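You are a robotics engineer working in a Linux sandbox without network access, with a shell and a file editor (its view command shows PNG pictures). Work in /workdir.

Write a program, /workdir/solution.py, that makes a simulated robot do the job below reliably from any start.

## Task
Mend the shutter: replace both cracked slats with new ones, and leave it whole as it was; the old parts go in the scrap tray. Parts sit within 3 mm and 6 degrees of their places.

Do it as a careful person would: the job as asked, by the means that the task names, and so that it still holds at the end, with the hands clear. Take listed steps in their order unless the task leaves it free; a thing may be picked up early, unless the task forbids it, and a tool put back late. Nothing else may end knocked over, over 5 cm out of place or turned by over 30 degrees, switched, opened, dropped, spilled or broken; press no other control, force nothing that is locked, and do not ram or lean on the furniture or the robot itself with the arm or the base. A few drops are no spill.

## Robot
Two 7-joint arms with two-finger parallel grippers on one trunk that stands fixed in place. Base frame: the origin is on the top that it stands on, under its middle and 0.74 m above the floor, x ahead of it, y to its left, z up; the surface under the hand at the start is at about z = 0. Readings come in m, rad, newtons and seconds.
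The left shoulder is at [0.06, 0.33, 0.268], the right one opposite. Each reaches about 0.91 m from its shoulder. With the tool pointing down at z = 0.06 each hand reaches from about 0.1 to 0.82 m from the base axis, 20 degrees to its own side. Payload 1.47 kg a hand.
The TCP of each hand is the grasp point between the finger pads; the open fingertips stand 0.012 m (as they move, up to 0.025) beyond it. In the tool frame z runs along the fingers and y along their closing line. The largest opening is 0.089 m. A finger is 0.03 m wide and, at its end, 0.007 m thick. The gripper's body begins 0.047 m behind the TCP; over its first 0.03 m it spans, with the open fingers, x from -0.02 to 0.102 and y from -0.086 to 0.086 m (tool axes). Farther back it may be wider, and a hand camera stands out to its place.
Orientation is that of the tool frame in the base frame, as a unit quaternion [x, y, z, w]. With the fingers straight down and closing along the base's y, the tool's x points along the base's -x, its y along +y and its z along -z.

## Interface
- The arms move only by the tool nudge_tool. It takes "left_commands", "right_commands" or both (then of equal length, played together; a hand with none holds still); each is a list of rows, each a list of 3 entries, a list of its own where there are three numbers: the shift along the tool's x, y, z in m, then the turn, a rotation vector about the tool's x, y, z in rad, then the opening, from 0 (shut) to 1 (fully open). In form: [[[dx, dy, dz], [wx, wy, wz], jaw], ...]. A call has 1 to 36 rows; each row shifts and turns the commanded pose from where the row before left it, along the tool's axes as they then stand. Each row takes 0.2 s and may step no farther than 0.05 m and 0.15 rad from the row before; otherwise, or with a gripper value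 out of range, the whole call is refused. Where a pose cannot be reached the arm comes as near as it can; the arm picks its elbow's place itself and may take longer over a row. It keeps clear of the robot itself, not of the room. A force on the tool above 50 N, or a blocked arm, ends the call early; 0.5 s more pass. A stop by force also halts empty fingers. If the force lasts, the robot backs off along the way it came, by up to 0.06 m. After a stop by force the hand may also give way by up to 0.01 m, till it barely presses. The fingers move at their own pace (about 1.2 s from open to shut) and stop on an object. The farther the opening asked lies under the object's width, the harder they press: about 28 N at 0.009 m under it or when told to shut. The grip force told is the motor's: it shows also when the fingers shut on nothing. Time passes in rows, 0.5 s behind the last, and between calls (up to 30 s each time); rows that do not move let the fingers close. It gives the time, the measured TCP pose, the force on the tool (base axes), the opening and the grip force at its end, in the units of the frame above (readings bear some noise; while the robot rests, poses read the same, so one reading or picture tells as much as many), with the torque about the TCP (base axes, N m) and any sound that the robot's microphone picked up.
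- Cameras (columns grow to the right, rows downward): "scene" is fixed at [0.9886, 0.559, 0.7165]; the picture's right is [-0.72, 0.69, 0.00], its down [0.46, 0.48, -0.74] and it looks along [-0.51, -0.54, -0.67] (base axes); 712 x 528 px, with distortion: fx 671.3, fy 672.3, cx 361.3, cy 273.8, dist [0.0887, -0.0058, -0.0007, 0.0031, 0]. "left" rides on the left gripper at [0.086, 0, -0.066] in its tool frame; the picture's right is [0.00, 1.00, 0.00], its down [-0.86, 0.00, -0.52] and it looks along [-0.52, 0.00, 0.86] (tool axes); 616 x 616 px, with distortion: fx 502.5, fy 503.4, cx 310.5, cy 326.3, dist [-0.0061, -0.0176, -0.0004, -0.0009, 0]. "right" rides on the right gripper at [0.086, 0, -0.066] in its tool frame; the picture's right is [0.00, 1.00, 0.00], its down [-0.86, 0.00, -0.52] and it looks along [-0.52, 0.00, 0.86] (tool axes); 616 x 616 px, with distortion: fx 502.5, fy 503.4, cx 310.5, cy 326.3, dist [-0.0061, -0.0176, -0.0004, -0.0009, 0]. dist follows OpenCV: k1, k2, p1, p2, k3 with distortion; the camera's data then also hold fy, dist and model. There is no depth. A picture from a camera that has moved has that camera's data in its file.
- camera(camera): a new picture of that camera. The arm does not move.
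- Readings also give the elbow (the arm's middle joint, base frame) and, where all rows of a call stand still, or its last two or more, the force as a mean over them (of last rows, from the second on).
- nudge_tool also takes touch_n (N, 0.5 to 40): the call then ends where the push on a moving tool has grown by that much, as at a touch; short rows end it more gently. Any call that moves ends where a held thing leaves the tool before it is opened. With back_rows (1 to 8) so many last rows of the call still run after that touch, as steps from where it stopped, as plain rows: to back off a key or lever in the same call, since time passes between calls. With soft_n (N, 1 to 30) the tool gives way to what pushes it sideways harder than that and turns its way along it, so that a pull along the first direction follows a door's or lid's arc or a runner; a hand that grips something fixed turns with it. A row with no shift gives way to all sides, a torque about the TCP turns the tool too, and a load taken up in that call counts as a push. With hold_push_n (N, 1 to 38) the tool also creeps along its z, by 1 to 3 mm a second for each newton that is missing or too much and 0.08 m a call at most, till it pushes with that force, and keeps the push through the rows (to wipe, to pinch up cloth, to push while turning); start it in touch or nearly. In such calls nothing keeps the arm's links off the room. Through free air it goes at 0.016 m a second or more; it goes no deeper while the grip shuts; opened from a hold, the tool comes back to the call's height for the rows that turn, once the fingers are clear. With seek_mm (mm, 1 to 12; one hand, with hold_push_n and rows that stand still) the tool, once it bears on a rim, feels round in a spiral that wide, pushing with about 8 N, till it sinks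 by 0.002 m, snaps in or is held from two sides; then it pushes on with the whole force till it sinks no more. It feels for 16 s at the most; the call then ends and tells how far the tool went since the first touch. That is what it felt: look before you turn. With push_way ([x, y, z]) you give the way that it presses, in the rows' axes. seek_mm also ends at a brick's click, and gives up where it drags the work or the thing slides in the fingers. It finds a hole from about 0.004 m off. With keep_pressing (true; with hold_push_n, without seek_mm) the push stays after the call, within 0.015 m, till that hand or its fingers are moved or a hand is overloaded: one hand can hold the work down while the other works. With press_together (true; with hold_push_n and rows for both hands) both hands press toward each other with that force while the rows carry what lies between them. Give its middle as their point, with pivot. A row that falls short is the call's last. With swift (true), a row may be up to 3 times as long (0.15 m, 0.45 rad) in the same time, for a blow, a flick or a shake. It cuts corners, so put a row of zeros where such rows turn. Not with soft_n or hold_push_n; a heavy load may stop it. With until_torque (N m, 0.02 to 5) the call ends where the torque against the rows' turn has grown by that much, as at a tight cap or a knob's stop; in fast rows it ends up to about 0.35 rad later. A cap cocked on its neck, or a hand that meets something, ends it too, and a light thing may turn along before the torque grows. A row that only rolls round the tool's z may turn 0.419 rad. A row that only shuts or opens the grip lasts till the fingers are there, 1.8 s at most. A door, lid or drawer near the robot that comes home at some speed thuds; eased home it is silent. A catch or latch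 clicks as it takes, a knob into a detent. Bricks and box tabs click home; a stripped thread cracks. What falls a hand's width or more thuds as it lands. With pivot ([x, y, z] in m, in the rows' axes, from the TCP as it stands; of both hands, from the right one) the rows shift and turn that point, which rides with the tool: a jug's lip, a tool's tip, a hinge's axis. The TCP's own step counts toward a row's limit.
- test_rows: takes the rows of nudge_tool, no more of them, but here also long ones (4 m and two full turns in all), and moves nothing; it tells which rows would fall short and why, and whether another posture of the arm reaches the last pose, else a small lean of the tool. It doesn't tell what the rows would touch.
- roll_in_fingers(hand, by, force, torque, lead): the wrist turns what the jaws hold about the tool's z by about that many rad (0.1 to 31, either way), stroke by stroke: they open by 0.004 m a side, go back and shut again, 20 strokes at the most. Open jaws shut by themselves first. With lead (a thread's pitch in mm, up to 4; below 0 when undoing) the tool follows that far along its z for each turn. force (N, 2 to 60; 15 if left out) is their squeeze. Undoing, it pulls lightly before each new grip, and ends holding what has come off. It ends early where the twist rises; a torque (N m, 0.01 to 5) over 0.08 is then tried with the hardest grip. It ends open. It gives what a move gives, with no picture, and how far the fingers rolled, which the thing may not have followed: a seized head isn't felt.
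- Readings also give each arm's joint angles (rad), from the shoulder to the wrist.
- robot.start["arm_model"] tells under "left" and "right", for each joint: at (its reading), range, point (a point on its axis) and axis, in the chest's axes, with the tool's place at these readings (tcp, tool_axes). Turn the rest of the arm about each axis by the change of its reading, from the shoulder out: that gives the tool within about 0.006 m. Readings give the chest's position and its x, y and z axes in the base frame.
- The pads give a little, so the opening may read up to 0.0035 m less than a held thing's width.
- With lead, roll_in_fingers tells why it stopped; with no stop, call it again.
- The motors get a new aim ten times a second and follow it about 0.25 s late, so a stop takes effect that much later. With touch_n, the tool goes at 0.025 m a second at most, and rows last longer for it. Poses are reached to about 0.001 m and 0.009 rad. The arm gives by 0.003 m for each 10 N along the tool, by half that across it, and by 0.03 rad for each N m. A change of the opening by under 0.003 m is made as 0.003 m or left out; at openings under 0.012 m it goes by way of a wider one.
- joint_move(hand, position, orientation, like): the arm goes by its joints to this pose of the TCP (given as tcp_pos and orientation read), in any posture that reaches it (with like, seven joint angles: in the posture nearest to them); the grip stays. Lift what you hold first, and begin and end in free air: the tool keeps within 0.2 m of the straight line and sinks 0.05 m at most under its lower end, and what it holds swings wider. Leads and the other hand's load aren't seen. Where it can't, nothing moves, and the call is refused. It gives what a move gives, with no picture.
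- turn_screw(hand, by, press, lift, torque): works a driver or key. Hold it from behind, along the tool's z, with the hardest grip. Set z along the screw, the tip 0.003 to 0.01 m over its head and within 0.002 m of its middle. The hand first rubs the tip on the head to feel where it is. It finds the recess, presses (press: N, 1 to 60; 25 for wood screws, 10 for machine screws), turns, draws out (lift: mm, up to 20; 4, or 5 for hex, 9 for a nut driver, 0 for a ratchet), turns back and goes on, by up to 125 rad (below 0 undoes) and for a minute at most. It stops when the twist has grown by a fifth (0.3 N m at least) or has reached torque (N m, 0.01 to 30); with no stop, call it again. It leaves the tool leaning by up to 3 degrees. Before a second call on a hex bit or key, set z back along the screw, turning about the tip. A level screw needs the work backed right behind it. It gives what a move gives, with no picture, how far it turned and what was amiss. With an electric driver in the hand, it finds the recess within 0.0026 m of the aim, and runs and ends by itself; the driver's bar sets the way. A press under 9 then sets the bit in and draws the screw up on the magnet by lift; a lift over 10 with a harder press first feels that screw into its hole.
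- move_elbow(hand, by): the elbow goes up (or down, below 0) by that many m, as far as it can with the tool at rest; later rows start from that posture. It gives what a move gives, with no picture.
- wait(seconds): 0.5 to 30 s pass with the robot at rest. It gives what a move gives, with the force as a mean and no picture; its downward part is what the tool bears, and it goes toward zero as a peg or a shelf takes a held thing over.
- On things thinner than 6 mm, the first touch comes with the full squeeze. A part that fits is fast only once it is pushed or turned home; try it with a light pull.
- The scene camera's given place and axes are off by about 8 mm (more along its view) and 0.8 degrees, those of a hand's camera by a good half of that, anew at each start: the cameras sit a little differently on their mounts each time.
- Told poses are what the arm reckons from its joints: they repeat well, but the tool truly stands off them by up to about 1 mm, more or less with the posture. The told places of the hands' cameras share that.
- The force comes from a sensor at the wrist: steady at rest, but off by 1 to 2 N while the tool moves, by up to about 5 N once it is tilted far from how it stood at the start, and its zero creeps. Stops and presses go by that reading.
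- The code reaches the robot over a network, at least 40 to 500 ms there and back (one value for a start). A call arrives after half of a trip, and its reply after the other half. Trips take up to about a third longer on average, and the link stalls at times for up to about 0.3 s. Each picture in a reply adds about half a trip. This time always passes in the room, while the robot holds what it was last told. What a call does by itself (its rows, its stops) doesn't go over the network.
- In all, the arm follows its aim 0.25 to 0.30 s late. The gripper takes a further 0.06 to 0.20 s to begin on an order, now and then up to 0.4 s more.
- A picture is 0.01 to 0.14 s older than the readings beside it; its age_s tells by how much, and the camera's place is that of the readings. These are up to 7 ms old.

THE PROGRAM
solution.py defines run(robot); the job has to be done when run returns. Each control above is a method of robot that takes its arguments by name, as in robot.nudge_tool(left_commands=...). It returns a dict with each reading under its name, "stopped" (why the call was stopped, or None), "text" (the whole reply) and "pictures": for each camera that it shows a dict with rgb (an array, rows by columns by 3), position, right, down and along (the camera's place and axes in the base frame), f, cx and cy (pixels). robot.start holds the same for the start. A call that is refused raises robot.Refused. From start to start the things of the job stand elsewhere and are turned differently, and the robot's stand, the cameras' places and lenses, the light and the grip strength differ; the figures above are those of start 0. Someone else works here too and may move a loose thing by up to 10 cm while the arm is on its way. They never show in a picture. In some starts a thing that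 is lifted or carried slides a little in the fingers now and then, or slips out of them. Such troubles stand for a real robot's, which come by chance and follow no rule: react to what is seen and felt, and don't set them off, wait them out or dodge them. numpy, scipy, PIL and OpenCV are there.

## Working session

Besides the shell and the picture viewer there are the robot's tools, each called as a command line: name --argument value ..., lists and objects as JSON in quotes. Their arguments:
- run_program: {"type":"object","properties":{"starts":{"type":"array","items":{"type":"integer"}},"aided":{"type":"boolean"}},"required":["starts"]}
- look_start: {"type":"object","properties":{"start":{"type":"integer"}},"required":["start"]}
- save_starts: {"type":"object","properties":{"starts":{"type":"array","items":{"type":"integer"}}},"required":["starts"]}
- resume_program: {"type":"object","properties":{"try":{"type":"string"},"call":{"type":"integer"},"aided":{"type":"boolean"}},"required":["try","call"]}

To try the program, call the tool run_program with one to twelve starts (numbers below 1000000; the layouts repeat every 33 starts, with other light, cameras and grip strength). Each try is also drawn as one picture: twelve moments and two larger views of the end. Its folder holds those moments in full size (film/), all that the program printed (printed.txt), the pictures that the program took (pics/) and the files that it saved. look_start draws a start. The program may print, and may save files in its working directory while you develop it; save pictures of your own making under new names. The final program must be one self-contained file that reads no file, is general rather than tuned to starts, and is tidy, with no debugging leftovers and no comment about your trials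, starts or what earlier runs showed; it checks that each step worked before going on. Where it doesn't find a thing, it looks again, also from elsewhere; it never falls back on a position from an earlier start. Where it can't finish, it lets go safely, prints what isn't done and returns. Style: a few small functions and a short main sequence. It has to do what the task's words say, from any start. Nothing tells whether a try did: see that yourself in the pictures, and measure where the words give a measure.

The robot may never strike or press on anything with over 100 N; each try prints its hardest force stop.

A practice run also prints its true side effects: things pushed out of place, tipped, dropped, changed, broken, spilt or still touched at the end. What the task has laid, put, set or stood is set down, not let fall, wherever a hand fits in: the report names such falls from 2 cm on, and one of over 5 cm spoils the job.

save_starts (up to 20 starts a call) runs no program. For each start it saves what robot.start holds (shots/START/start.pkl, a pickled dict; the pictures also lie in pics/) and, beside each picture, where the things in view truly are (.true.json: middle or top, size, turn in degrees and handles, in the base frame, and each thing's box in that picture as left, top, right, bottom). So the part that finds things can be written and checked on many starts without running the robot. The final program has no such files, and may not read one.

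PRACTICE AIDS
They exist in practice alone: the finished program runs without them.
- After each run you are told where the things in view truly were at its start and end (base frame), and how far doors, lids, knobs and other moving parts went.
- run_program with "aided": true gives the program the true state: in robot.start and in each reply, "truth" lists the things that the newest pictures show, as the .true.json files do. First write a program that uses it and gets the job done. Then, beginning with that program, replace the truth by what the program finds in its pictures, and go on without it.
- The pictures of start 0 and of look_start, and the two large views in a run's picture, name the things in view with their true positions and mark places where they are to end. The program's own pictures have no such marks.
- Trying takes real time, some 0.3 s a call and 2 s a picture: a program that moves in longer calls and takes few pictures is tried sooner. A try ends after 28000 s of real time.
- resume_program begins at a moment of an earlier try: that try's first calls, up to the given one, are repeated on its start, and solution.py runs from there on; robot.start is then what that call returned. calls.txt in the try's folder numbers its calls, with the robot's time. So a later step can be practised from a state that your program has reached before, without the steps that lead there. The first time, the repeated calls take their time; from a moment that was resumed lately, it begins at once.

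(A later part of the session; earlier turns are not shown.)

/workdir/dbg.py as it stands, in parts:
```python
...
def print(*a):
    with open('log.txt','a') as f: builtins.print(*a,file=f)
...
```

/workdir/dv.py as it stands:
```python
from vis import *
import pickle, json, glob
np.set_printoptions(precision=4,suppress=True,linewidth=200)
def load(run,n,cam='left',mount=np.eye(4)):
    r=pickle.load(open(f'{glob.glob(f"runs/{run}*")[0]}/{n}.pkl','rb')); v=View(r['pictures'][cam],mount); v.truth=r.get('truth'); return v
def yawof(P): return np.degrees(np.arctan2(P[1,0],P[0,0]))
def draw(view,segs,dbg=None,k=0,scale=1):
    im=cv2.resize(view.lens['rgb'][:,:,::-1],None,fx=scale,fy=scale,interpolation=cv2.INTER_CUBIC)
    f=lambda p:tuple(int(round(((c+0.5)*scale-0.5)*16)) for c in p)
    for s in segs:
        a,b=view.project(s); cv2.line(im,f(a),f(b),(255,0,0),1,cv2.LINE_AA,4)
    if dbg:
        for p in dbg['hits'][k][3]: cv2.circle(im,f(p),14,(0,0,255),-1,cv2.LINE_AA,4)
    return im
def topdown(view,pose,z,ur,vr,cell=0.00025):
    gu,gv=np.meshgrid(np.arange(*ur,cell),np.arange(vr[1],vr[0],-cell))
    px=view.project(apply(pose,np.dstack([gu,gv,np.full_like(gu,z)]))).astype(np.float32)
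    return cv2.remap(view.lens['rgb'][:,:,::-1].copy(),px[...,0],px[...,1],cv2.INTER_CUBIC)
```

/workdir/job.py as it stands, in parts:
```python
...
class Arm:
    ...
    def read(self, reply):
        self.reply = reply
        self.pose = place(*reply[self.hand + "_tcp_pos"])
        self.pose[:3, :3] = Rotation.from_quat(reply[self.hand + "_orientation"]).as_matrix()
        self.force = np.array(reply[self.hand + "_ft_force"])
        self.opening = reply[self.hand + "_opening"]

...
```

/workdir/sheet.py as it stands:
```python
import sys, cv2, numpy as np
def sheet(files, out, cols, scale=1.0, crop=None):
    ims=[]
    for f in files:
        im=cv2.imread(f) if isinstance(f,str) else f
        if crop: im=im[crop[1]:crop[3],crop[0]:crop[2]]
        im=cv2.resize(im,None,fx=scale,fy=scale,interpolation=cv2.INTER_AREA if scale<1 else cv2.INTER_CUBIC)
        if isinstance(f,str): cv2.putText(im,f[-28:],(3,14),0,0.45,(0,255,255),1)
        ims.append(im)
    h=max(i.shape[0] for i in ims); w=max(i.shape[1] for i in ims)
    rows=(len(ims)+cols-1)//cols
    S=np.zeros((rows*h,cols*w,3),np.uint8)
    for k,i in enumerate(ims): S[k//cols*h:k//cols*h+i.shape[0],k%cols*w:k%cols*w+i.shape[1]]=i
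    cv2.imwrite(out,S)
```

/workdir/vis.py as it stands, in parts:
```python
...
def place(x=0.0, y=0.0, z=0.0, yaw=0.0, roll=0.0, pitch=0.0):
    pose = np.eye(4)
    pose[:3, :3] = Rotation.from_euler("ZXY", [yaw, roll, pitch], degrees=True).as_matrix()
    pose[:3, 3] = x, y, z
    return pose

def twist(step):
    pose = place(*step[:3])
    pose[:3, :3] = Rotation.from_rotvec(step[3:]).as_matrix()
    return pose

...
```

run_program --starts '[2,3,4,5,6,7,8,10,11,12]' --aided true

```text
start 2: the program ran to its end; ended at 247 s after 167 calls; force stops 0; side effects: none; picture: runs/011_start2/film.png
truly, at the start (base frame, m): shutter slat middle [0.485, -0.09, 0.03], turned 90.0 degrees; shutter slat middle [0.485, -0.05, 0.03], turned 90.0 degrees; shutter slat middle [0.495, 0.28, 0.032], turned -174.0 degrees; shutter slat middle [0.495, 0.34, 0.032], turned -174.0 degrees; shutter slat middle [0.485, 0.07, 0.03], turned 90.0 degrees; shutter slat middle [0.485, 0.11, 0.03], turned 90.0 degrees; cover strip middle [0.574, 0.01, 0.053], turned 90.0 degrees; cover strip middle [0.396, 0.01, 0.053], turned 90.0 degrees; cracked slat middle [0.485, -0.01, 0.03], turned 90.0 degrees; cracked slat middle [0.485, 0.03, 0.03], turned 90.0 degrees; scrap tray top [0.495, -0.3, 0.014], turned 90.0 degrees; shutter frame middle [0.483, 0.01, 0.033], turned 90.0 degrees; scrap tray middle [0.495, -0.3, 0.023], turned 90.0 degrees; shutter work board middle [0.505, 0.01, 0.014], turned 90.0 degrees; shutter leaflet middle [0.188, 0.057, 0.133], turned 89.0 degrees
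truly, at the end (base frame, m): shutter slat middle [0.485, -0.091, 0.029], turned 90.0 degrees; shutter slat middle [0.485, -0.051, 0.029], turned 90.0 degrees; shutter slat middle [0.485, 0.029, 0.029], turned 90.0 degrees; shutter slat middle [0.484, -0.011, 0.029], turned 90.0 degrees; shutter slat middle [0.485, 0.069, 0.029], turned 90.0 degrees; shutter slat middle [0.485, 0.109, 0.029], turned 90.0 degrees; cover strip middle [0.574, 0.009, 0.053], turned 90.0 degrees; cover strip middle [0.396, 0.009, 0.053], turned 90.0 degrees; cracked slat middle [0.492, -0.338, 0.018], turned 92.0 degrees; cracked slat middle [0.489, -0.288, 0.018], turned 93.0 degrees; scrap tray top [0.495, -0.301, 0.014], turned 90.0 degrees; shutter frame middle [0.483, 0.009, 0.033], turned 90.0 degrees; shutter work board middle [0.505, 0.01, 0.014], turned 90.0 degrees; scrap tray middle [0.495, -0.301, 0.023], turned 90.0 degrees; shutter leaflet middle [0.189, 0.057, 0.133], turned 89.0 degrees

start 3: the program ran to its end; ended at 206 s after 143 calls; force stops 0; side effects: none; picture: runs/011_start3/film.png
truly, at the start (base frame, m): shutter slat middle [0.485, -0.09, 0.03], turned 90.0 degrees; shutter slat middle [0.485, -0.05, 0.03], turned 90.0 degrees; shutter slat middle [0.495, 0.28, 0.032], turned -174.0 degrees; shutter slat middle [0.495, 0.34, 0.032], turned -174.0 degrees; shutter slat middle [0.485, 0.07, 0.03], turned 90.0 degrees; shutter slat middle [0.485, 0.11, 0.03], turned 90.0 degrees; cover strip middle [0.574, 0.01, 0.053], turned 90.0 degrees; cover strip middle [0.396, 0.01, 0.053], turned 90.0 degrees; cracked slat middle [0.485, -0.01, 0.03], turned 90.0 degrees; cracked slat middle [0.485, 0.03, 0.03], turned 90.0 degrees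; scrap tray top [0.495, -0.3, 0.014], turned 90.0 degrees; shutter leaflet middle [0.211, 0.037, 0.133], turned 88.0 degrees; shutter frame middle [0.483, 0.01, 0.033], turned 90.0 degrees; shutter work board middle [0.505, 0.01, 0.014], turned 90.0 degrees; scrap tray middle [0.495, -0.3, 0.023], turned 90.0 degrees
truly, at the end (base frame, m): shutter slat middle [0.486, -0.091, 0.029], turned 90.0 degrees; shutter slat middle [0.485, -0.051, 0.029], turned 90.0 degrees; shutter slat middle [0.485, 0.029, 0.029], turned 90.0 degrees; shutter slat middle [0.485, -0.011, 0.029], turned 90.0 degrees; shutter slat middle [0.485, 0.069, 0.029], turned 90.0 degrees; shutter slat middle [0.485, 0.109, 0.029], turned 90.0 degrees; cover strip middle [0.639, 0.011, 0.017], turned 89.0 degrees; cover strip middle [0.396, 0.009, 0.053], turned 90.0 degrees; cracked slat middle [0.489, -0.337, 0.018], turned 92.0 degrees; cracked slat middle [0.49, -0.287, 0.018], turned 94.0 degrees; scrap tray top [0.496, -0.301, 0.014], turned 90.0 degrees; shutter frame middle [0.483, 0.009, 0.033], turned 90.0 degrees; shutter work board middle [0.505, 0.01, 0.014], turned 90.0 degrees; scrap tray middle [0.496, -0.301, 0.023], turned 90.0 degrees; shutter leaflet middle [0.211, 0.037, 0.133], turned 88.0 degrees
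NOT DONE: the part left the fingers

start 4: the program ran to its end; ended at 214 s after 151 calls; force stops 0; side effects: none; picture: runs/011_start4/film.png
truly, at the start (base frame, m): shutter slat middle [0.485, -0.09, 0.03], turned 90.0 degrees; shutter slat middle [0.485, -0.05, 0.03], turned 90.0 degrees; shutter slat middle [0.495, 0.28, 0.032], turned -174.0 degrees; shutter slat middle [0.495, 0.34, 0.032], turned -174.0 degrees; shutter slat middle [0.485, 0.07, 0.03], turned 90.0 degrees; shutter slat middle [0.485, 0.11, 0.03], turned 90.0 degrees; cover strip middle [0.574, 0.01, 0.053], turned 90.0 degrees; cover strip middle [0.396, 0.01, 0.053], turned 90.0 degrees; cracked slat middle [0.485, -0.01, 0.03], turned 90.0 degrees; cracked slat middle [0.485, 0.03, 0.03], turned 90.0 degrees; scrap tray top [0.495, -0.3, 0.014], turned 90.0 degrees; shutter leaflet middle [0.189, 0.014, 0.133], turned 84.0 degrees; shutter frame middle [0.483, 0.01, 0.033], turned 90.0 degrees; shutter work board middle [0.505, 0.01, 0.014], turned 90.0 degrees; scrap tray middle [0.495, -0.3, 0.023], turned 90.0 degrees
truly, at the end (base frame, m): shutter slat middle [0.486, -0.091, 0.029], turned 90.0 degrees; shutter slat middle [0.486, -0.051, 0.029], turned 90.0 degrees; shutter slat middle [0.485, -0.01, 0.029], turned 90.0 degrees; shutter slat middle [0.485, 0.029, 0.029], turned 90.0 degrees; shutter slat middle [0.486, 0.07, 0.029], turned 90.0 degrees; shutter slat middle [0.486, 0.11, 0.029], turned 90.0 degrees; cover strip middle [0.575, 0.01, 0.053], turned 90.0 degrees; cover strip middle [0.397, 0.01, 0.053], turned 90.0 degrees; cracked slat middle [0.49, -0.334, 0.018], turned 93.0 degrees; cracked slat middle [0.489, -0.288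, 0.018], turned 92.0 degrees; scrap tray top [0.496, -0.301, 0.014], turned 90.0 degrees; shutter frame middle [0.483, 0.01, 0.033], turned 90.0 degrees; shutter work board middle [0.505, 0.01, 0.014], turned 90.0 degrees; scrap tray middle [0.496, -0.301, 0.023], turned 90.0 degrees; shutter leaflet middle [0.189, 0.014, 0.133], turned 84.0 degrees

start 5: the program ran to its end; ended at 92 s after 59 calls; force stops 0; side effects: shutter cracked1 is still touched; picture: runs/011_start5/film.png
truly, at the start (base frame, m): shutter slat middle [0.485, -0.04, 0.03], turned 90.0 degrees; shutter slat middle [0.485, 0.0, 0.03], turned 90.0 degrees; shutter slat middle [0.495, 0.33, 0.032], turned -174.0 degrees; shutter slat middle [0.495, 0.39, 0.032], turned -174.0 degrees; shutter slat middle [0.485, 0.12, 0.03], turned 90.0 degrees; shutter slat middle [0.485, 0.16, 0.03], turned 90.0 degrees; cover strip middle [0.574, 0.06, 0.053], turned 90.0 degrees; cover strip middle [0.396, 0.06, 0.053], turned 90.0 degrees; cracked slat middle [0.485, 0.04, 0.03], turned 90.0 degrees; cracked slat middle [0.485, 0.08, 0.03], turned 90.0 degrees; scrap tray top [0.495, -0.25, 0.014], turned 90.0 degrees; shutter leaflet middle [0.195, 0.045, 0.133], turned 86.0 degrees; shutter frame middle [0.483, 0.06, 0.033], turned 90.0 degrees; scrap tray middle [0.495, -0.25, 0.023], turned 90.0 degrees; shutter work board middle [0.505, 0.06, 0.014], turned 90.0 degrees
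truly, at the end (base frame, m): shutter slat middle [0.486, -0.04, 0.03], turned 90.0 degrees; shutter slat middle [0.486, 0.0, 0.03], turned 90.0 degrees; shutter slat middle [0.495, 0.33, 0.032], turned -179.0 degrees; shutter slat middle [0.495, 0.39, 0.032], turned -179.0 degrees; shutter slat middle [0.486, 0.12, 0.03], turned 90.0 degrees; shutter slat middle [0.486, 0.16, 0.03], turned 90.0 degrees; cover strip middle [0.64, 0.06, 0.017], turned 90.0 degrees; cover strip middle [0.507, 0.27, 0.017], turned 0.0 degrees; cracked slat middle [0.491, -0.294, 0.137], turned 88.0 degrees; cracked slat middle [0.486, 0.08, 0.03], turned 90.0 degrees; scrap tray top [0.495, -0.25, 0.014], turned 90.0 degrees; scrap tray middle [0.495, -0.25, 0.023], turned 90.0 degrees; shutter frame middle [0.483, 0.06, 0.033], turned 90.0 degrees; shutter work board middle [0.505, 0.06, 0.014], turned 90.0 degrees
NOT DONE: the left hand did not get to its place: None

start 6: the program ran to its end; ended at 264 s after 161 calls; force stops 0; side effects: none; picture: runs/011_start6/film.png
truly, at the start (base frame, m): shutter slat middle [0.485, -0.04, 0.03], turned 90.0 degrees; shutter slat middle [0.485, 0.0, 0.03], turned 90.0 degrees; shutter slat middle [0.495, 0.33, 0.032], turned -174.0 degrees; shutter slat middle [0.495, 0.39, 0.032], turned -174.0 degrees; shutter slat middle [0.485, 0.12, 0.03], turned 90.0 degrees; shutter slat middle [0.485, 0.16, 0.03], turned 90.0 degrees; cover strip middle [0.574, 0.06, 0.053], turned 90.0 degrees; cover strip middle [0.396, 0.06, 0.053], turned 90.0 degrees; cracked slat middle [0.485, 0.04, 0.03], turned 90.0 degrees; cracked slat middle [0.485, 0.08, 0.03], turned 90.0 degrees; scrap tray top [0.495, -0.25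, 0.014], turned 90.0 degrees; shutter leaflet middle [0.229, -0.023, 0.133], turned 90.0 degrees; shutter frame middle [0.483, 0.06, 0.033], turned 90.0 degrees; shutter work board middle [0.505, 0.06, 0.014], turned 90.0 degrees; scrap tray middle [0.495, -0.25, 0.023], turned 90.0 degrees
truly, at the end (base frame, m): shutter slat middle [0.485, -0.04, 0.029], turned 90.0 degrees; shutter slat middle [0.485, 0.0, 0.029], turned 90.0 degrees; shutter slat middle [0.485, 0.081, 0.03], turned 90.0 degrees; shutter slat middle [0.485, 0.04, 0.029], turned 90.0 degrees; shutter slat middle [0.485, 0.12, 0.029], turned 90.0 degrees; shutter slat middle [0.485, 0.16, 0.029], turned 90.0 degrees; cover strip middle [0.574, 0.061, 0.053], turned 90.0 degrees; cover strip middle [0.396, 0.06, 0.053], turned 90.0 degrees; cracked slat middle [0.491, -0.284, 0.018], turned 92.0 degrees; cracked slat middle [0.489, -0.24, 0.018], turned 93.0 degrees; scrap tray top [0.495, -0.25, 0.014], turned 90.0 degrees; shutter frame middle [0.483, 0.061, 0.033], turned 90.0 degrees; shutter work board middle [0.505, 0.06, 0.014], turned 90.0 degrees; shutter leaflet middle [0.229, -0.023, 0.133], turned 90.0 degrees; scrap tray middle [0.495, -0.25, 0.023], turned 90.0 degrees

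start 7: the program ran to its end; ended at 220 s after 159 calls; force stops 0; side effects: none; picture: runs/011_start7/film.png
truly, at the start (base frame, m): shutter slat middle [0.485, -0.04, 0.03], turned 90.0 degrees; shutter slat middle [0.485, 0.0, 0.03], turned 90.0 degrees; shutter slat middle [0.495, 0.33, 0.032], turned -174.0 degrees; shutter slat middle [0.495, 0.39, 0.032], turned -174.0 degrees; shutter slat middle [0.485, 0.12, 0.03], turned 90.0 degrees; shutter slat middle [0.485, 0.16, 0.03], turned 90.0 degrees; cover strip middle [0.574, 0.06, 0.053], turned 90.0 degrees; cover strip middle [0.396, 0.06, 0.053], turned 90.0 degrees; cracked slat middle [0.485, 0.04, 0.03], turned 90.0 degrees; cracked slat middle [0.485, 0.08, 0.03], turned 90.0 degrees; scrap tray top [0.495, -0.25, 0.014], turned 90.0 degrees; scrap tray middle [0.495, -0.25, 0.023], turned 90.0 degrees; shutter frame middle [0.483, 0.06, 0.033], turned 90.0 degrees; shutter work board middle [0.505, 0.06, 0.014], turned 90.0 degrees; shutter leaflet middle [0.216, 0.054, 0.133], turned 87.0 degrees
truly, at the end (base frame, m): shutter slat middle [0.486, -0.04, 0.029], turned 90.0 degrees; shutter slat middle [0.486, 0.0, 0.029], turned 90.0 degrees; shutter slat middle [0.485, 0.04, 0.029], turned 90.0 degrees; shutter slat middle [0.485, 0.08, 0.029], turned 90.0 degrees; shutter slat middle [0.486, 0.12, 0.029], turned 90.0 degrees; shutter slat middle [0.486, 0.16, 0.029], turned 90.0 degrees; cover strip middle [0.575, 0.06, 0.053], turned 90.0 degrees; cover strip middle [0.397, 0.06, 0.053], turned 90.0 degrees; cracked slat middle [0.489, -0.289, 0.018], turned 92.0 degrees; cracked slat middle [0.489, -0.24, 0.018], turned 93.0 degrees; scrap tray top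 [0.496, -0.252, 0.014], turned 90.0 degrees; shutter frame middle [0.483, 0.06, 0.033], turned 90.0 degrees; shutter work board middle [0.505, 0.06, 0.014], turned 90.0 degrees; shutter leaflet middle [0.216, 0.054, 0.133], turned 87.0 degrees; scrap tray middle [0.496, -0.252, 0.023], turned 90.0 degrees

start 8: the program ran to its end; ended at 199 s after 123 calls; force stops 0; side effects: none; picture: runs/011_start8/film.png
truly, at the start (base frame, m): shutter slat middle [0.485, -0.04, 0.03], turned 90.0 degrees; shutter slat middle [0.485, 0.0, 0.03], turned 90.0 degrees; shutter slat middle [0.495, 0.33, 0.032], turned -174.0 degrees; shutter slat middle [0.495, 0.39, 0.032], turned -174.0 degrees; shutter slat middle [0.485, 0.12, 0.03], turned 90.0 degrees; shutter slat middle [0.485, 0.16, 0.03], turned 90.0 degrees; cover strip middle [0.574, 0.06, 0.053], turned 90.0 degrees; cover strip middle [0.396, 0.06, 0.053], turned 90.0 degrees; cracked slat middle [0.485, 0.04, 0.03], turned 90.0 degrees; cracked slat middle [0.485, 0.08, 0.03], turned 90.0 degrees; scrap tray top [0.495, -0.25, 0.014], turned 90.0 degrees; shutter frame middle [0.483, 0.06, 0.033], turned 90.0 degrees; shutter leaflet middle [0.22, -0.042, 0.133], turned 89.0 degrees; shutter work board middle [0.505, 0.06, 0.014], turned 90.0 degrees; scrap tray middle [0.495, -0.25, 0.023], turned 90.0 degrees
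truly, at the end (base frame, m): shutter slat middle [0.486, -0.041, 0.029], turned 90.0 degrees; shutter slat middle [0.486, -0.001, 0.029], turned 90.0 degrees; shutter slat middle [0.486, 0.079, 0.03], turned 90.0 degrees; shutter slat middle [0.486, 0.039, 0.029], turned 90.0 degrees; shutter slat middle [0.486, 0.119, 0.029], turned 90.0 degrees; shutter slat middle [0.485, 0.159, 0.029], turned 90.0 degrees; cover strip middle [0.641, 0.06, 0.017], turned 90.0 degrees; cover strip middle [0.512, 0.262, 0.017], turned -4.0 degrees; cracked slat middle [0.493, -0.281, 0.018], turned 93.0 degrees; cracked slat middle [0.491, -0.235, 0.018], turned 93.0 degrees; scrap tray top [0.496, -0.251, 0.014], turned 90.0 degrees; shutter frame middle [0.483, 0.059, 0.033], turned 90.0 degrees; shutter work board middle [0.505, 0.06, 0.014], turned 90.0 degrees; scrap tray middle [0.496, -0.251, 0.023], turned 90.0 degrees
NOT DONE: the part left the fingers

start 10: the program ran to its end; ended at 234 s after 152 calls; force stops 0; side effects: none; picture: runs/011_start10/film.png
truly, at the start (base frame, m): shutter slat middle [0.485, 0.06, 0.03], turned 90.0 degrees; shutter slat middle [0.485, 0.1, 0.03], turned 90.0 degrees; shutter slat middle [0.495, 0.43, 0.032], turned -174.0 degrees; shutter slat middle [0.495, 0.49, 0.032], turned -174.0 degrees; shutter slat middle [0.485, 0.22, 0.03], turned 90.0 degrees; shutter slat middle [0.485, 0.26, 0.03], turned 90.0 degrees; cover strip middle [0.574, 0.16, 0.053], turned 90.0 degrees; cover strip middle [0.396, 0.16, 0.053], turned 90.0 degrees; cracked slat middle [0.485, 0.14, 0.03], turned 90.0 degrees; cracked slat middle [0.485, 0.18, 0.03], turned 90.0 degrees; scrap tray top [0.495, -0.15, 0.014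], turned 90.0 degrees; scrap tray middle [0.495, -0.15, 0.023], turned 90.0 degrees; shutter frame middle [0.483, 0.16, 0.033], turned 90.0 degrees; shutter leaflet middle [0.203, 0.052, 0.133], turned 85.0 degrees; shutter work board middle [0.505, 0.16, 0.014], turned 90.0 degrees
truly, at the end (base frame, m): shutter slat middle [0.486, 0.06, 0.029], turned 90.0 degrees; shutter slat middle [0.486, 0.1, 0.029], turned 90.0 degrees; shutter slat middle [0.485, 0.14, 0.029], turned 90.0 degrees; shutter slat middle [0.485, 0.18, 0.029], turned 90.0 degrees; shutter slat middle [0.486, 0.22, 0.029], turned 90.0 degrees; shutter slat middle [0.486, 0.26, 0.029], turned 90.0 degrees; cover strip middle [0.575, 0.16, 0.053], turned 90.0 degrees; cover strip middle [0.397, 0.16, 0.053], turned 90.0 degrees; cracked slat middle [0.491, -0.188, 0.018], turned 92.0 degrees; cracked slat middle [0.488, -0.138, 0.018], turned 92.0 degrees; scrap tray top [0.497, -0.151, 0.014], turned 90.0 degrees; shutter frame middle [0.483, 0.16, 0.033], turned 90.0 degrees; shutter work board middle [0.505, 0.16, 0.014], turned 90.0 degrees; scrap tray middle [0.497, -0.151, 0.023], turned 90.0 degrees; shutter leaflet middle [0.203, 0.052, 0.133], turned 85.0 degrees

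start 11: the program ran to its end; ended at 116 s after 74 calls; force stops 0; side effects: none; picture: runs/011_start11/film.png
truly, at the start (base frame, m): shutter slat middle [0.385, -0.088, 0.03], turned 45.0 degrees; shutter slat middle [0.414, -0.06, 0.03], turned 45.0 degrees; shutter slat middle [0.654, 0.166, 0.032], turned 141.0 degrees; shutter slat middle [0.697, 0.209, 0.032], turned 141.0 degrees; shutter slat middle [0.499, 0.025, 0.03], turned 45.0 degrees; shutter slat middle [0.527, 0.053, 0.03], turned 45.0 degrees; cover strip middle [0.519, -0.081, 0.053], turned 45.0 degrees; cover strip middle [0.393, 0.045, 0.053], turned 45.0 degrees; cracked slat middle [0.442, -0.032, 0.03], turned 45.0 degrees; cracked slat middle [0.47, -0.003, 0.03], turned 45.0 degrees; scrap tray top [0.244, -0.244, 0.014], turned 45.0 degrees; shutter frame middle [0.454, -0.016, 0.033], turned 45.0 degrees; scrap tray middle [0.244, -0.244, 0.023], turned 45.0 degrees; shutter work board middle [0.47, -0.032, 0.014], turned 45.0 degrees
truly, at the end (base frame, m): shutter slat middle [0.386, -0.088, 0.03], turned 45.0 degrees; shutter slat middle [0.414, -0.06, 0.03], turned 45.0 degrees; shutter slat middle [0.621, 0.134, 0.028], turned 46.0 degrees; shutter slat middle [0.697, 0.209, 0.032], turned 145.0 degrees; shutter slat middle [0.499, 0.024, 0.029], turned 45.0 degrees; shutter slat middle [0.528, 0.053, 0.03], turned 45.0 degrees; cover strip middle [0.566, -0.128, 0.017], turned 45.0 degrees; cover strip middle [0.62, 0.113, 0.017], turned -45.0 degrees; cracked slat middle [0.215, -0.266, 0.018], turned 47.0 degrees; cracked slat middle [0.471, -0.004, 0.03], turned 45.0 degrees; scrap tray top [0.244, -0.244, 0.014], turned 45.0 degrees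; shutter frame middle [0.455, -0.016, 0.033], turned 45.0 degrees; shutter work board middle [0.47, -0.032, 0.014], turned 45.0 degrees; scrap tray middle [0.244, -0.244, 0.023], turned 45.0 degrees
NOT DONE: the part left the fingers

start 12: the program ran to its end; ended at 214 s after 153 calls; force stops 0; side effects: none; picture: runs/011_start12/film.png
truly, at the start (base frame, m): shutter slat middle [0.485, -0.04, 0.03], turned 90.0 degrees; shutter slat middle [0.485, 0.0, 0.03], turned 90.0 degrees; shutter slat middle [0.495, 0.33, 0.032], turned -174.0 degrees; shutter slat middle [0.495, 0.39, 0.032], turned -174.0 degrees; shutter slat middle [0.485, 0.12, 0.03], turned 90.0 degrees; shutter slat middle [0.485, 0.16, 0.03], turned 90.0 degrees; cover strip middle [0.574, 0.06, 0.053], turned 90.0 degrees; cover strip middle [0.396, 0.06, 0.053], turned 90.0 degrees; cracked slat middle [0.485, 0.04, 0.03], turned 90.0 degrees; cracked slat middle [0.485, 0.08, 0.03], turned 90.0 degrees; scrap tray top [0.495, -0.25, 0.014], turned 90.0 degrees; shutter leaflet middle [0.18, 0.043, 0.133], turned 91.0 degrees; scrap tray middle [0.495, -0.25, 0.023], turned 90.0 degrees; shutter frame middle [0.482, 0.06, 0.033], turned 90.0 degrees; shutter work board middle [0.505, 0.06, 0.014], turned 90.0 degrees
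truly, at the end (base frame, m): shutter slat middle [0.486, -0.04, 0.029], turned 90.0 degrees; shutter slat middle [0.486, 0.0, 0.029], turned 90.0 degrees; shutter slat middle [0.486, 0.08, 0.029], turned 90.0 degrees; shutter slat middle [0.485, 0.04, 0.029], turned 90.0 degrees; shutter slat middle [0.486, 0.12, 0.029], turned 90.0 degrees; shutter slat middle [0.486, 0.16, 0.029], turned 90.0 degrees; cover strip middle [0.575, 0.06, 0.053], turned 90.0 degrees; cover strip middle [0.397, 0.06, 0.053], turned 90.0 degrees; cracked slat middle [0.491, -0.286, 0.018], turned 93.0 degrees; cracked slat middle [0.489, -0.237, 0.018], turned 93.0 degrees; scrap tray top [0.496, -0.251, 0.014], turned 90.0 degrees; shutter frame middle [0.484, 0.06, 0.033], turned 90.0 degrees; shutter work board middle [0.505, 0.06, 0.014], turned 90.0 degrees; scrap tray middle [0.496, -0.251, 0.023], turned 90.0 degrees; shutter leaflet middle [0.18, 0.043, 0.133], turned 91.0 degrees
```

```bash
cd /workdir; for s in 3 5 8 11; do ./lg 011_start$s/ '.' 160 2>/dev/null | tail -0; echo "== $s"; tail -17 runs/011_start$s/log.txt | sed 's/, /,/g; s/  */ /g; s/ tq=[^ ]*//' | cut -c1-150; done; grep -h -E "slat in|strip in" runs/011*/log.txt | awk '{gsub(/[\[\]]/,""); printf "%s %.1f %.1f %.1f | ", $2,$4,$5,$6}'; echo; grep -h "# held" runs/011*/log.txt | sed 's/  */ /g' | awk '{gsub(/[\[\]]/,""); if ($3>3||$3<-3||$5>4||$5<-3||$7>1.5||$7<-1.5||$9<0.8) print}'
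```

```text
== 3
 # strip in [-0.6179 -0.4411 1.0756 1.4925 -1.9925 2.7267]
130 l t=191 fit_strip p=[0.3962,0.0428,0.0726] f=[-9.3,8.4,25.4] o=0.024 snap 
 # strip home [-0.3785 -0.3798 -0.6275 4.2961 0.8507 -0.1127]
131 l t=193 fit_strip p=[0.3961,0.0427,0.0726] f=[0.9,-0.5,0.3] o=0.024 
132 l t=195 fit_strip>jaws p=[0.3959,0.0429,0.0726] f=[0.4,-0.3,0.1] o=0.0399 
133 l t=196 fit_strip>advance>move p=[0.3955,0.0441,0.1415] f=[0.1,-0.3,0.1] o=0.0399 
134 PIC left fit_strip>look
135 l t=198 fit_strip>go>move p=[0.6404,0.0436,0.1558] f=[0.0,0.4,0.0] o=0.036 
136 PIC left fit_strip>look
 # strip [0.6384 0.0094 0.0155] ypr=[89.3 -0. 0.06] 0.861 0.992
137 l t=200 fit_strip>go>move p=[0.6383,0.0441,0.056] f=[0.5,-0.7,0.5] o=0.036 
138 l t=201 fit_strip>move p=[0.6381,0.045,0.0355] f=[0.2,-0.2,-0.2] o=0.036 
139 l t=203 fit_strip>grip>jaws p=[0.6381,0.0448,0.0357] f=[0.4,-0.3,0.3] o=0.024 
140 l t=204 fit_strip>advance>move p=[0.6379,0.0451,0.0952] f=[0.2,-0.3,-0.4] o=0.0 STOP stopped in row 4 (left hand): the held thing left the tool; t
141 l t=206 move p=[0.6376,0.0454,0.1954] f=[0.3,0.2,0.1] o=0.0 
142 PIC left look
143 PIC scene scene
== 5
 50 l t=82 scrap_slat>move p=[0.5072,0.0531,0.0486] f=[-0.3,-0.1,-0.1] o=0.0221 
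 51 l t=83 scrap_slat>grip>jaws p=[0.5072,0.053,0.0485] f=[-0.4,-0.1,-0.1] o=0.0067 
 52 l t=86 scrap_slat>advance>move p=[0.5069,0.0875,0.0966] f=[0.1,-0.6,-0.5] o=0.0067 
 TRUE cracked slat [0.486,0.075,0.078] yaw 90.0 tilt 55 [0.061,0.095]
 53 l t=88 scrap_slat>go>move p=[0.5173,-0.1296,0.1002] f=[-0.2,0.0,-0.5] o=0.0067 
 TRUE cracked slat [0.496,-0.142,0.081] yaw 90.0 tilt 55 [0.064,0.098]
 54 PIC left scrap_slat>look
 # held [ 0.08 -0.42 1.58 0.02 0.59 -0.18] 1.000
 # tray [ 0.4909 -0.2587 -0.0003] ypr=[ 3.94 -0.04 -0.15] 0.620
 55 l t=90 scrap_slat>go>move p=[0.5114,-0.2783,0.079] f=[0.0,-0.2,-0.3] o=0.0067 
 TRUE cracked slat [0.491,-0.293,0.06] yaw 94.0 tilt 55 [0.043,0.077]
 56 l t=90 scrap_slat>go>move p=[0.5129,-0.2814,0.065] f=[-2.0,1.4,10.4] o=0.007 
 TRUE cracked slat [0.492,-0.295,0.048] yaw 89.0 tilt 54 [0.027,0.068]
 57 l t=92 move p=[0.5108,-0.2807,0.1544] f=[-0.2,-0.3,-0.4] o=0.0067 
 TRUE cracked slat [0.491,-0.294,0.137] yaw 88.0 tilt 55 [0.116,0.157]
 58 PIC left look
 59 PIC scene scene
== 8
111 l t=185 fit_slat>move p=[0.5069,0.0917,0.0482] f=[0.3,0.1,0.8] o=0.0073 STOP TOUCH
 TRUE shutter slat [0.486,0.079,0.031] yaw 88.0 tilt 55 [0.013,0.049]
 # slat in [ 0.969 -0.8676 0.7645 -1.0398 1.7343 1.7275]
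112 l t=186 fit_slat>jaws p=[0.5067,0.0925,0.0482] f=[0.2,0.1,0.3] o=0.02 
113 l t=188 fit_slat>advance>move p=[0.5067,0.1269,0.0973] f=[0.0,0.2,0.2] o=0.02 
114 PIC left fit_slat>look
115 l t=190 fit_strip>go>move p=[0.5415,0.2701,0.1564] f=[0.0,0.1,-0.2] o=0.0359 
116 PIC left fit_strip>look
 # strip [0.5051 0.2704 0.0161] ypr=[-0.23 -0. 0.11] 0.870 1.000
117 l t=192 fit_strip>go>move p=[0.5397,0.2705,0.0565] f=[0.0,0.0,0.2] o=0.0359 
118 l t=194 fit_strip>move p=[0.54,0.2691,0.0361] f=[-0.2,0.0,0.2] o=0.0359 
119 l t=195 fit_strip>grip>jaws p=[0.54,0.2691,0.0362] f=[0.0,0.2,0.3] o=0.024 
120 l t=197 fit_strip>advance>move p=[0.5399,0.2697,0.0962] f=[-0.3,0.2,0.0] o=0.0 STOP stopped in row 4 (left hand): the held thing left the tool; th
 TRUE cover strip [0.512,0.262,0.017] yaw -4.0 tilt 0 [0.01,0.023]
121 l t=198 move p=[0.5393,0.2701,0.1958] f=[-0.2,0.0,-0.2] o=0.0 
122 PIC left look
123 PIC scene scene
== 11
 63 PIC left fit_slat>look
 # slat [0.6534 0.1677 0.0301] ypr=[-45.43 2.57 -0.2 ] 0.918 0.866
 64 l t=106 fit_slat>go>move p=[0.6681,0.1537,0.1143] f=[0.4,0.0,0.7] o=0.0299 
 65 PIC left fit_slat>look
 # slat2 [0.6534 0.1654 0.0302] ypr=[-45.53 1.03 -0.18] 0.976
 66 l t=107 fit_slat>go>move p=[0.6659,0.1509,0.0795] f=[0.3,-0.1,-0.3] o=0.0299 
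 67 l t=109 fit_slat>move p=[0.6678,0.1511,0.0524] f=[0.3,-0.1,-0.1] o=0.0299 
 68 l t=111 fit_slat>grip>jaws p=[0.6679,0.1517,0.0525] f=[1.4,1.5,-0.1] o=0.0071 
 69 l t=112 fit_slat>advance>move p=[0.6686,0.1508,0.1023] f=[0.2,-0.2,-0.3] o=0.0069 
 TRUE shutter slat [0.654,0.165,0.082] yaw 59.0 tilt 90 [0.064,0.1]
 70 PIC left fit_slat>look
 # held [ 1.3 -0.29 3.01 0.14 0.53 -0.42] 1.000
 71 l t=114 fit_slat>go>move p=[0.5614,0.0598,0.097] f=[0.2,0.0,0.0] o=0.0 STOP stopped in row 5 (left hand): the held thing left the tool; the comman
 TRUE shutter slat [0.621,0.134,0.028] yaw 46.0 tilt 90 [0.01,0.046]
 72 l t=115 move p=[0.5607,0.0603,0.1971] f=[0.2,0.0,-0.2] o=0.0 
 73 PIC left look
 74 PIC scene scene
slat 0.3 0.0 2.7 | slat 0.1 -0.3 2.3 | strip 0.2 -0.1 0.7 | strip -0.0 -0.6 1.6 | slat 0.6 -0.8 1.3 | slat 0.5 0.2 1.9 | strip -0.2 -0.2 1.0 | strip -0.3 -0.3 1.5 | slat 0.1 -0.0 3.3 | slat 0.1 -0.1 4.1 | slat 0.2 -0.2 4.9 | slat 1.0 -0.7 2.6 | strip 0.1 -0.3 1.9 | strip -0.3 -0.4 1.0 | slat 0.1 -0.5 1.4 | slat 0.5 -0.6 1.6 | strip -0.6 -0.4 1.1 | slat -0.2 -0.5 2.3 | slat 0.5 -0.4 2.9 | strip -0.3 -0.2 1.3 | strip -0.1 0.2 1.8 | slat 0.6 0.0 2.7 | slat 1.1 -0.0 2.7 | strip 0.1 -0.5 4.1 | strip -0.7 0.1 1.4 | strip -0.5 -0.5 1.0 | slat -0.1 0.2 2.7 | slat -0.2 -0.3 2.8 | strip -0.3 0.1 2.0 | strip 0.4 -0.2 8.6 | strip 0.4 0.1 1.8 | slat -0.4 -0.6 3.5 | slat 1.0 -0.9 0.8 | 
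 # held  0.25 -0.14 2.24 -0.15 1.67 0.1  1.000
 # held -0.45 0.34 -0.66 -0.08 -0.62 -0.04 0.780
 # held  6.61 0.6 3.27 0.2 -0.46 -0.04 1.000
 # held  1.23 0.51 0.04 -0.05 -1.57 0.21 1.000
 # held  1.46 0.51 -1.63 0. -1.63 -0.25 0.867
```

```bash
cd /workdir && cat >> dv.py <<'EOF'
import re
def calib(run):
    L=open(glob.glob(f"runs/{run}")[0]+'/log.txt').read()
    m=re.search(r'# survey \[(.*?)\] ypr=\[(.*?)\] \S+ \[(.*?)\]',L)
    p,a,mt=[np.array(g.split(),float) for g in m.groups()]
    return place(*p,*a), twist(mt/1000)
def grid(im,ur,vr,cell,step=0.01):
    im=im.copy()
    for u in np.arange(np.ceil(ur[0]/step)*step,ur[1],step):
        x=int((u-ur[0])/cell); cv2.line(im,(x,0),(x,im.shape[0]),(255,255,0) if round(u/step)%5==0 else (120,120,0),1)
        if round(u/step)%5==0: cv2.putText(im,f'{u:.2f}',(x,12),0,0.45,(0,255,255),1)
    for v in np.arange(np.ceil(vr[0]/step)*step,vr[1],step):
        y=int((vr[1]-v)/cell); cv2.line(im,(0,y),(im.shape[1],y),(255,255,0) if round(v/step)%5==0 else (120,120,0),1)
        if round(v/step)%5==0: cv2.putText(im,f'{v:.2f}',(0,y),0,0.45,(0,255,255),1)
    return im
EOF
grep PIC runs/011_start4/log.txt | awk '{printf "%s:%s ", $1,$4}'; python - <<'EOF'
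from dv import *
from sheet import sheet
S,M=calib('011_start4')
ims=[]
ur,vr=(-0.14,0.17),(0.12,0.40)
import os
ps=sorted(int(os.path.basename(f)[1:4]) for f in glob.glob('runs/011_start4/p*.pkl'))
L=open('runs/011_start4/log.txt').read()
a=[int(x) for x in re.findall(r'(\d+) PIC left fit_slat',L)]; b=[int(x) for x in re.findall(r'(\d+) PIC left fit_strip',L)]
for n in (a[5],b[0]):
    v=load('011_start4',f'p{n:03d}',mount=M)
    ims.append(grid(topdown(v,S,0.026,ur,vr,0.0004),ur,vr,0.0004))
sheet(ims,'v/a.png',2)
EOF
```

```text
4:survey>look 6:survey>look 8:survey>look 10:survey>look 12:remove_strip>look 24:remove_strip>look 30:remove_strip>look 42:remove_strip>look 48:scrap_slat>look 54:scrap_slat>look 61:scrap_slat>look 63:fit_slat>look 65:fit_slat>look 70:fit_slat>look 72:fit_slat>look 80:fit_slat>look 82:scrap_slat>look 88:scrap_slat>look 95:scrap_slat>look 97:fit_slat>look 99:fit_slat>look 104:fit_slat>look 106:fit_slat>look 114:fit_slat>look 116:fit_strip>look 121:fit_strip>look 123:fit_strip>look 134:fit_strip>look 136:fit_strip>look 141:fit_strip>look 143:fit_strip>look 151:fit_strip>look 
```

View /workdir/v/a.png

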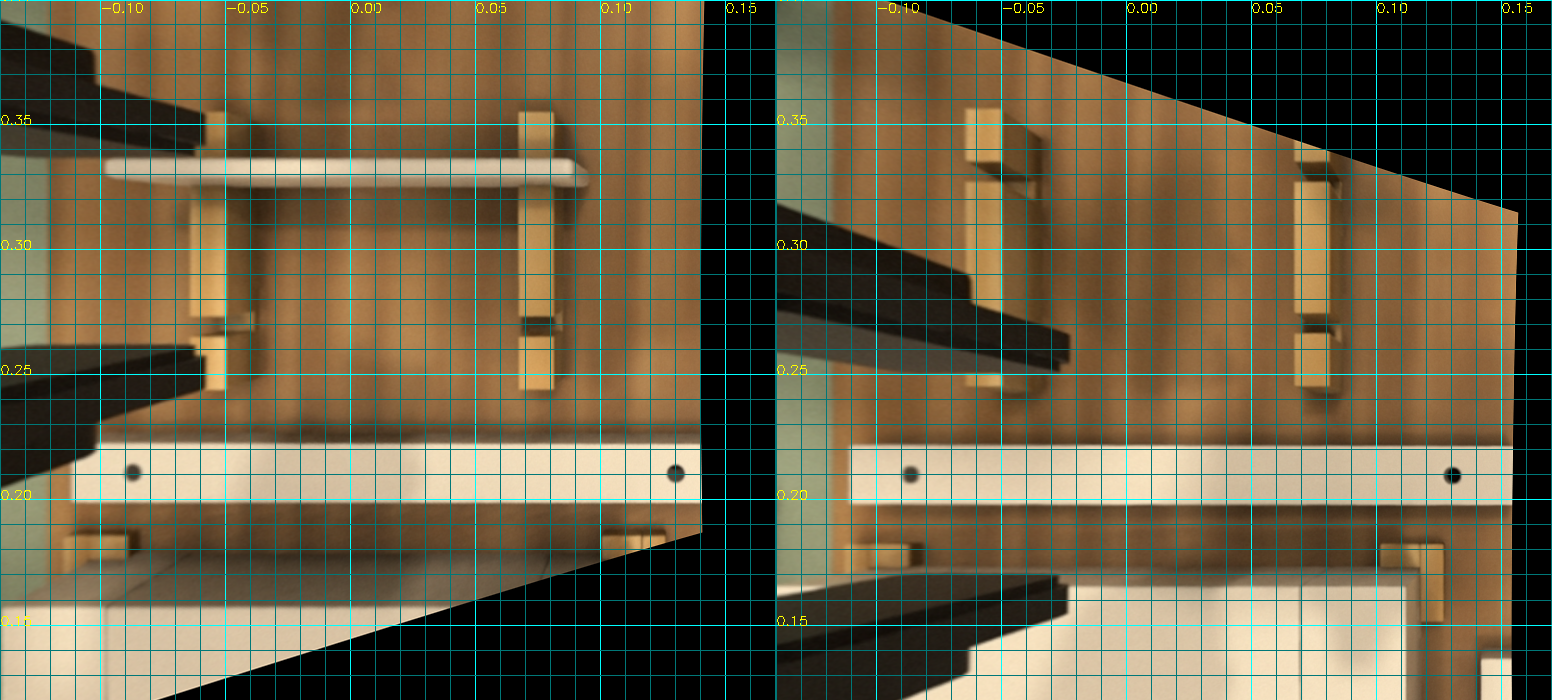

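```bash
cd /workdir && python - <<'EOF'
from dv import *
from sheet import sheet
S,M=calib('011_start4')
ims=[]
for n in (70,116,4):
    r=pickle.load(open(f'runs/011_start4/p{n:03d}.pkl','rb')); l=r['last']
    v=load('011_start4',f'p{n:03d}',mount=M)
    T=place(*l['left_tcp_pos']); T[:3,:3]=Rotation.from_quat(l['left_orientation']).as_matrix()
    P=T@np.array([[0,0,1,0],[1,0,0,0],[0,1,0,0],[0,0,0,1.]])
    ur,vr=(-0.07,0.07),(-0.06,0.04)
    im=topdown(v,P,0.015,ur,vr,0.00025); im=(255*(im/255.)**0.5).astype(np.uint8)
    ims.append(grid(im,ur,vr,0.00025)); print(l['left_opening'])
sheet(ims,'v/a.png',3)
EOF
```

```text
0.0067
0.0359
0.0888
```

View /workdir/v/a.png

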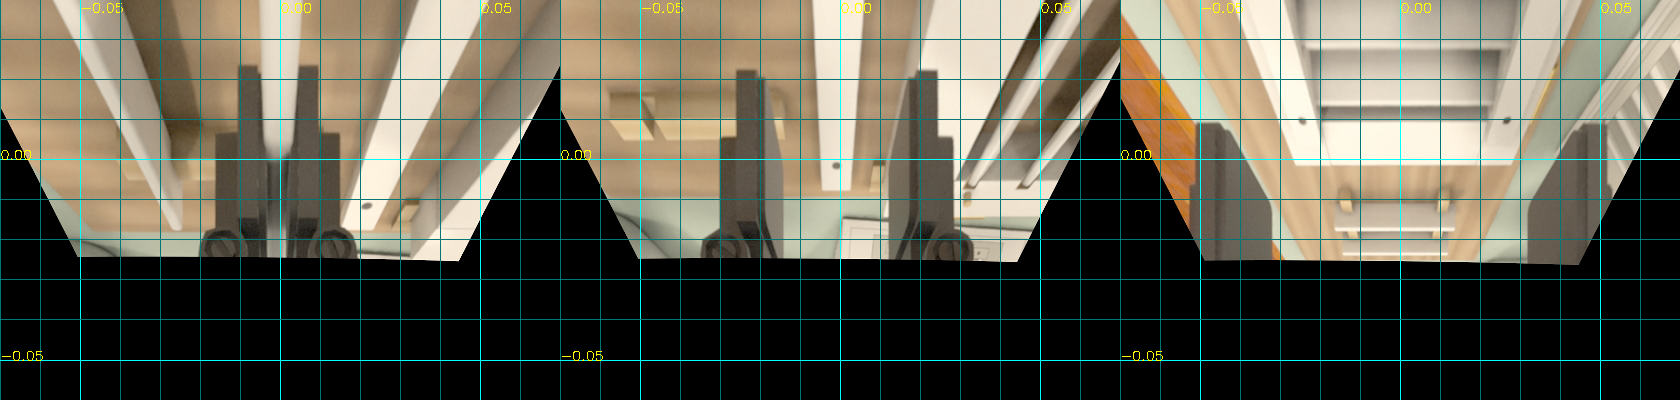

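```bash
cd /workdir && python - <<'EOF'
from dv import *
from sheet import sheet
S,M=calib('011_start4')
ims=[]
ur,vr=(-0.14,0.14),(-0.19,0.19)
v=load('011_start4','p006',mount=M); ims.append(grid(topdown(v,S,0.046,ur,vr,0.0005),ur,vr,0.0005))
ur,vr=(-0.13,0.15),(-0.40,-0.22)
v=load('011_start4','p095',mount=M)
ims.append(np.vstack([grid(topdown(v,S,z,ur,vr,0.0005),ur,vr,0.0005) for z in (0.035,0.010)]))
v=load('011_start4','p054',mount=M)
ims.append(np.vstack([grid(topdown(v,S,z,ur,vr,0.0005),ur,vr,0.0005) for z in (0.035,0.010)]))
sheet(ims,'v/a.png',3)
EOF
```

```text
(no output)
```

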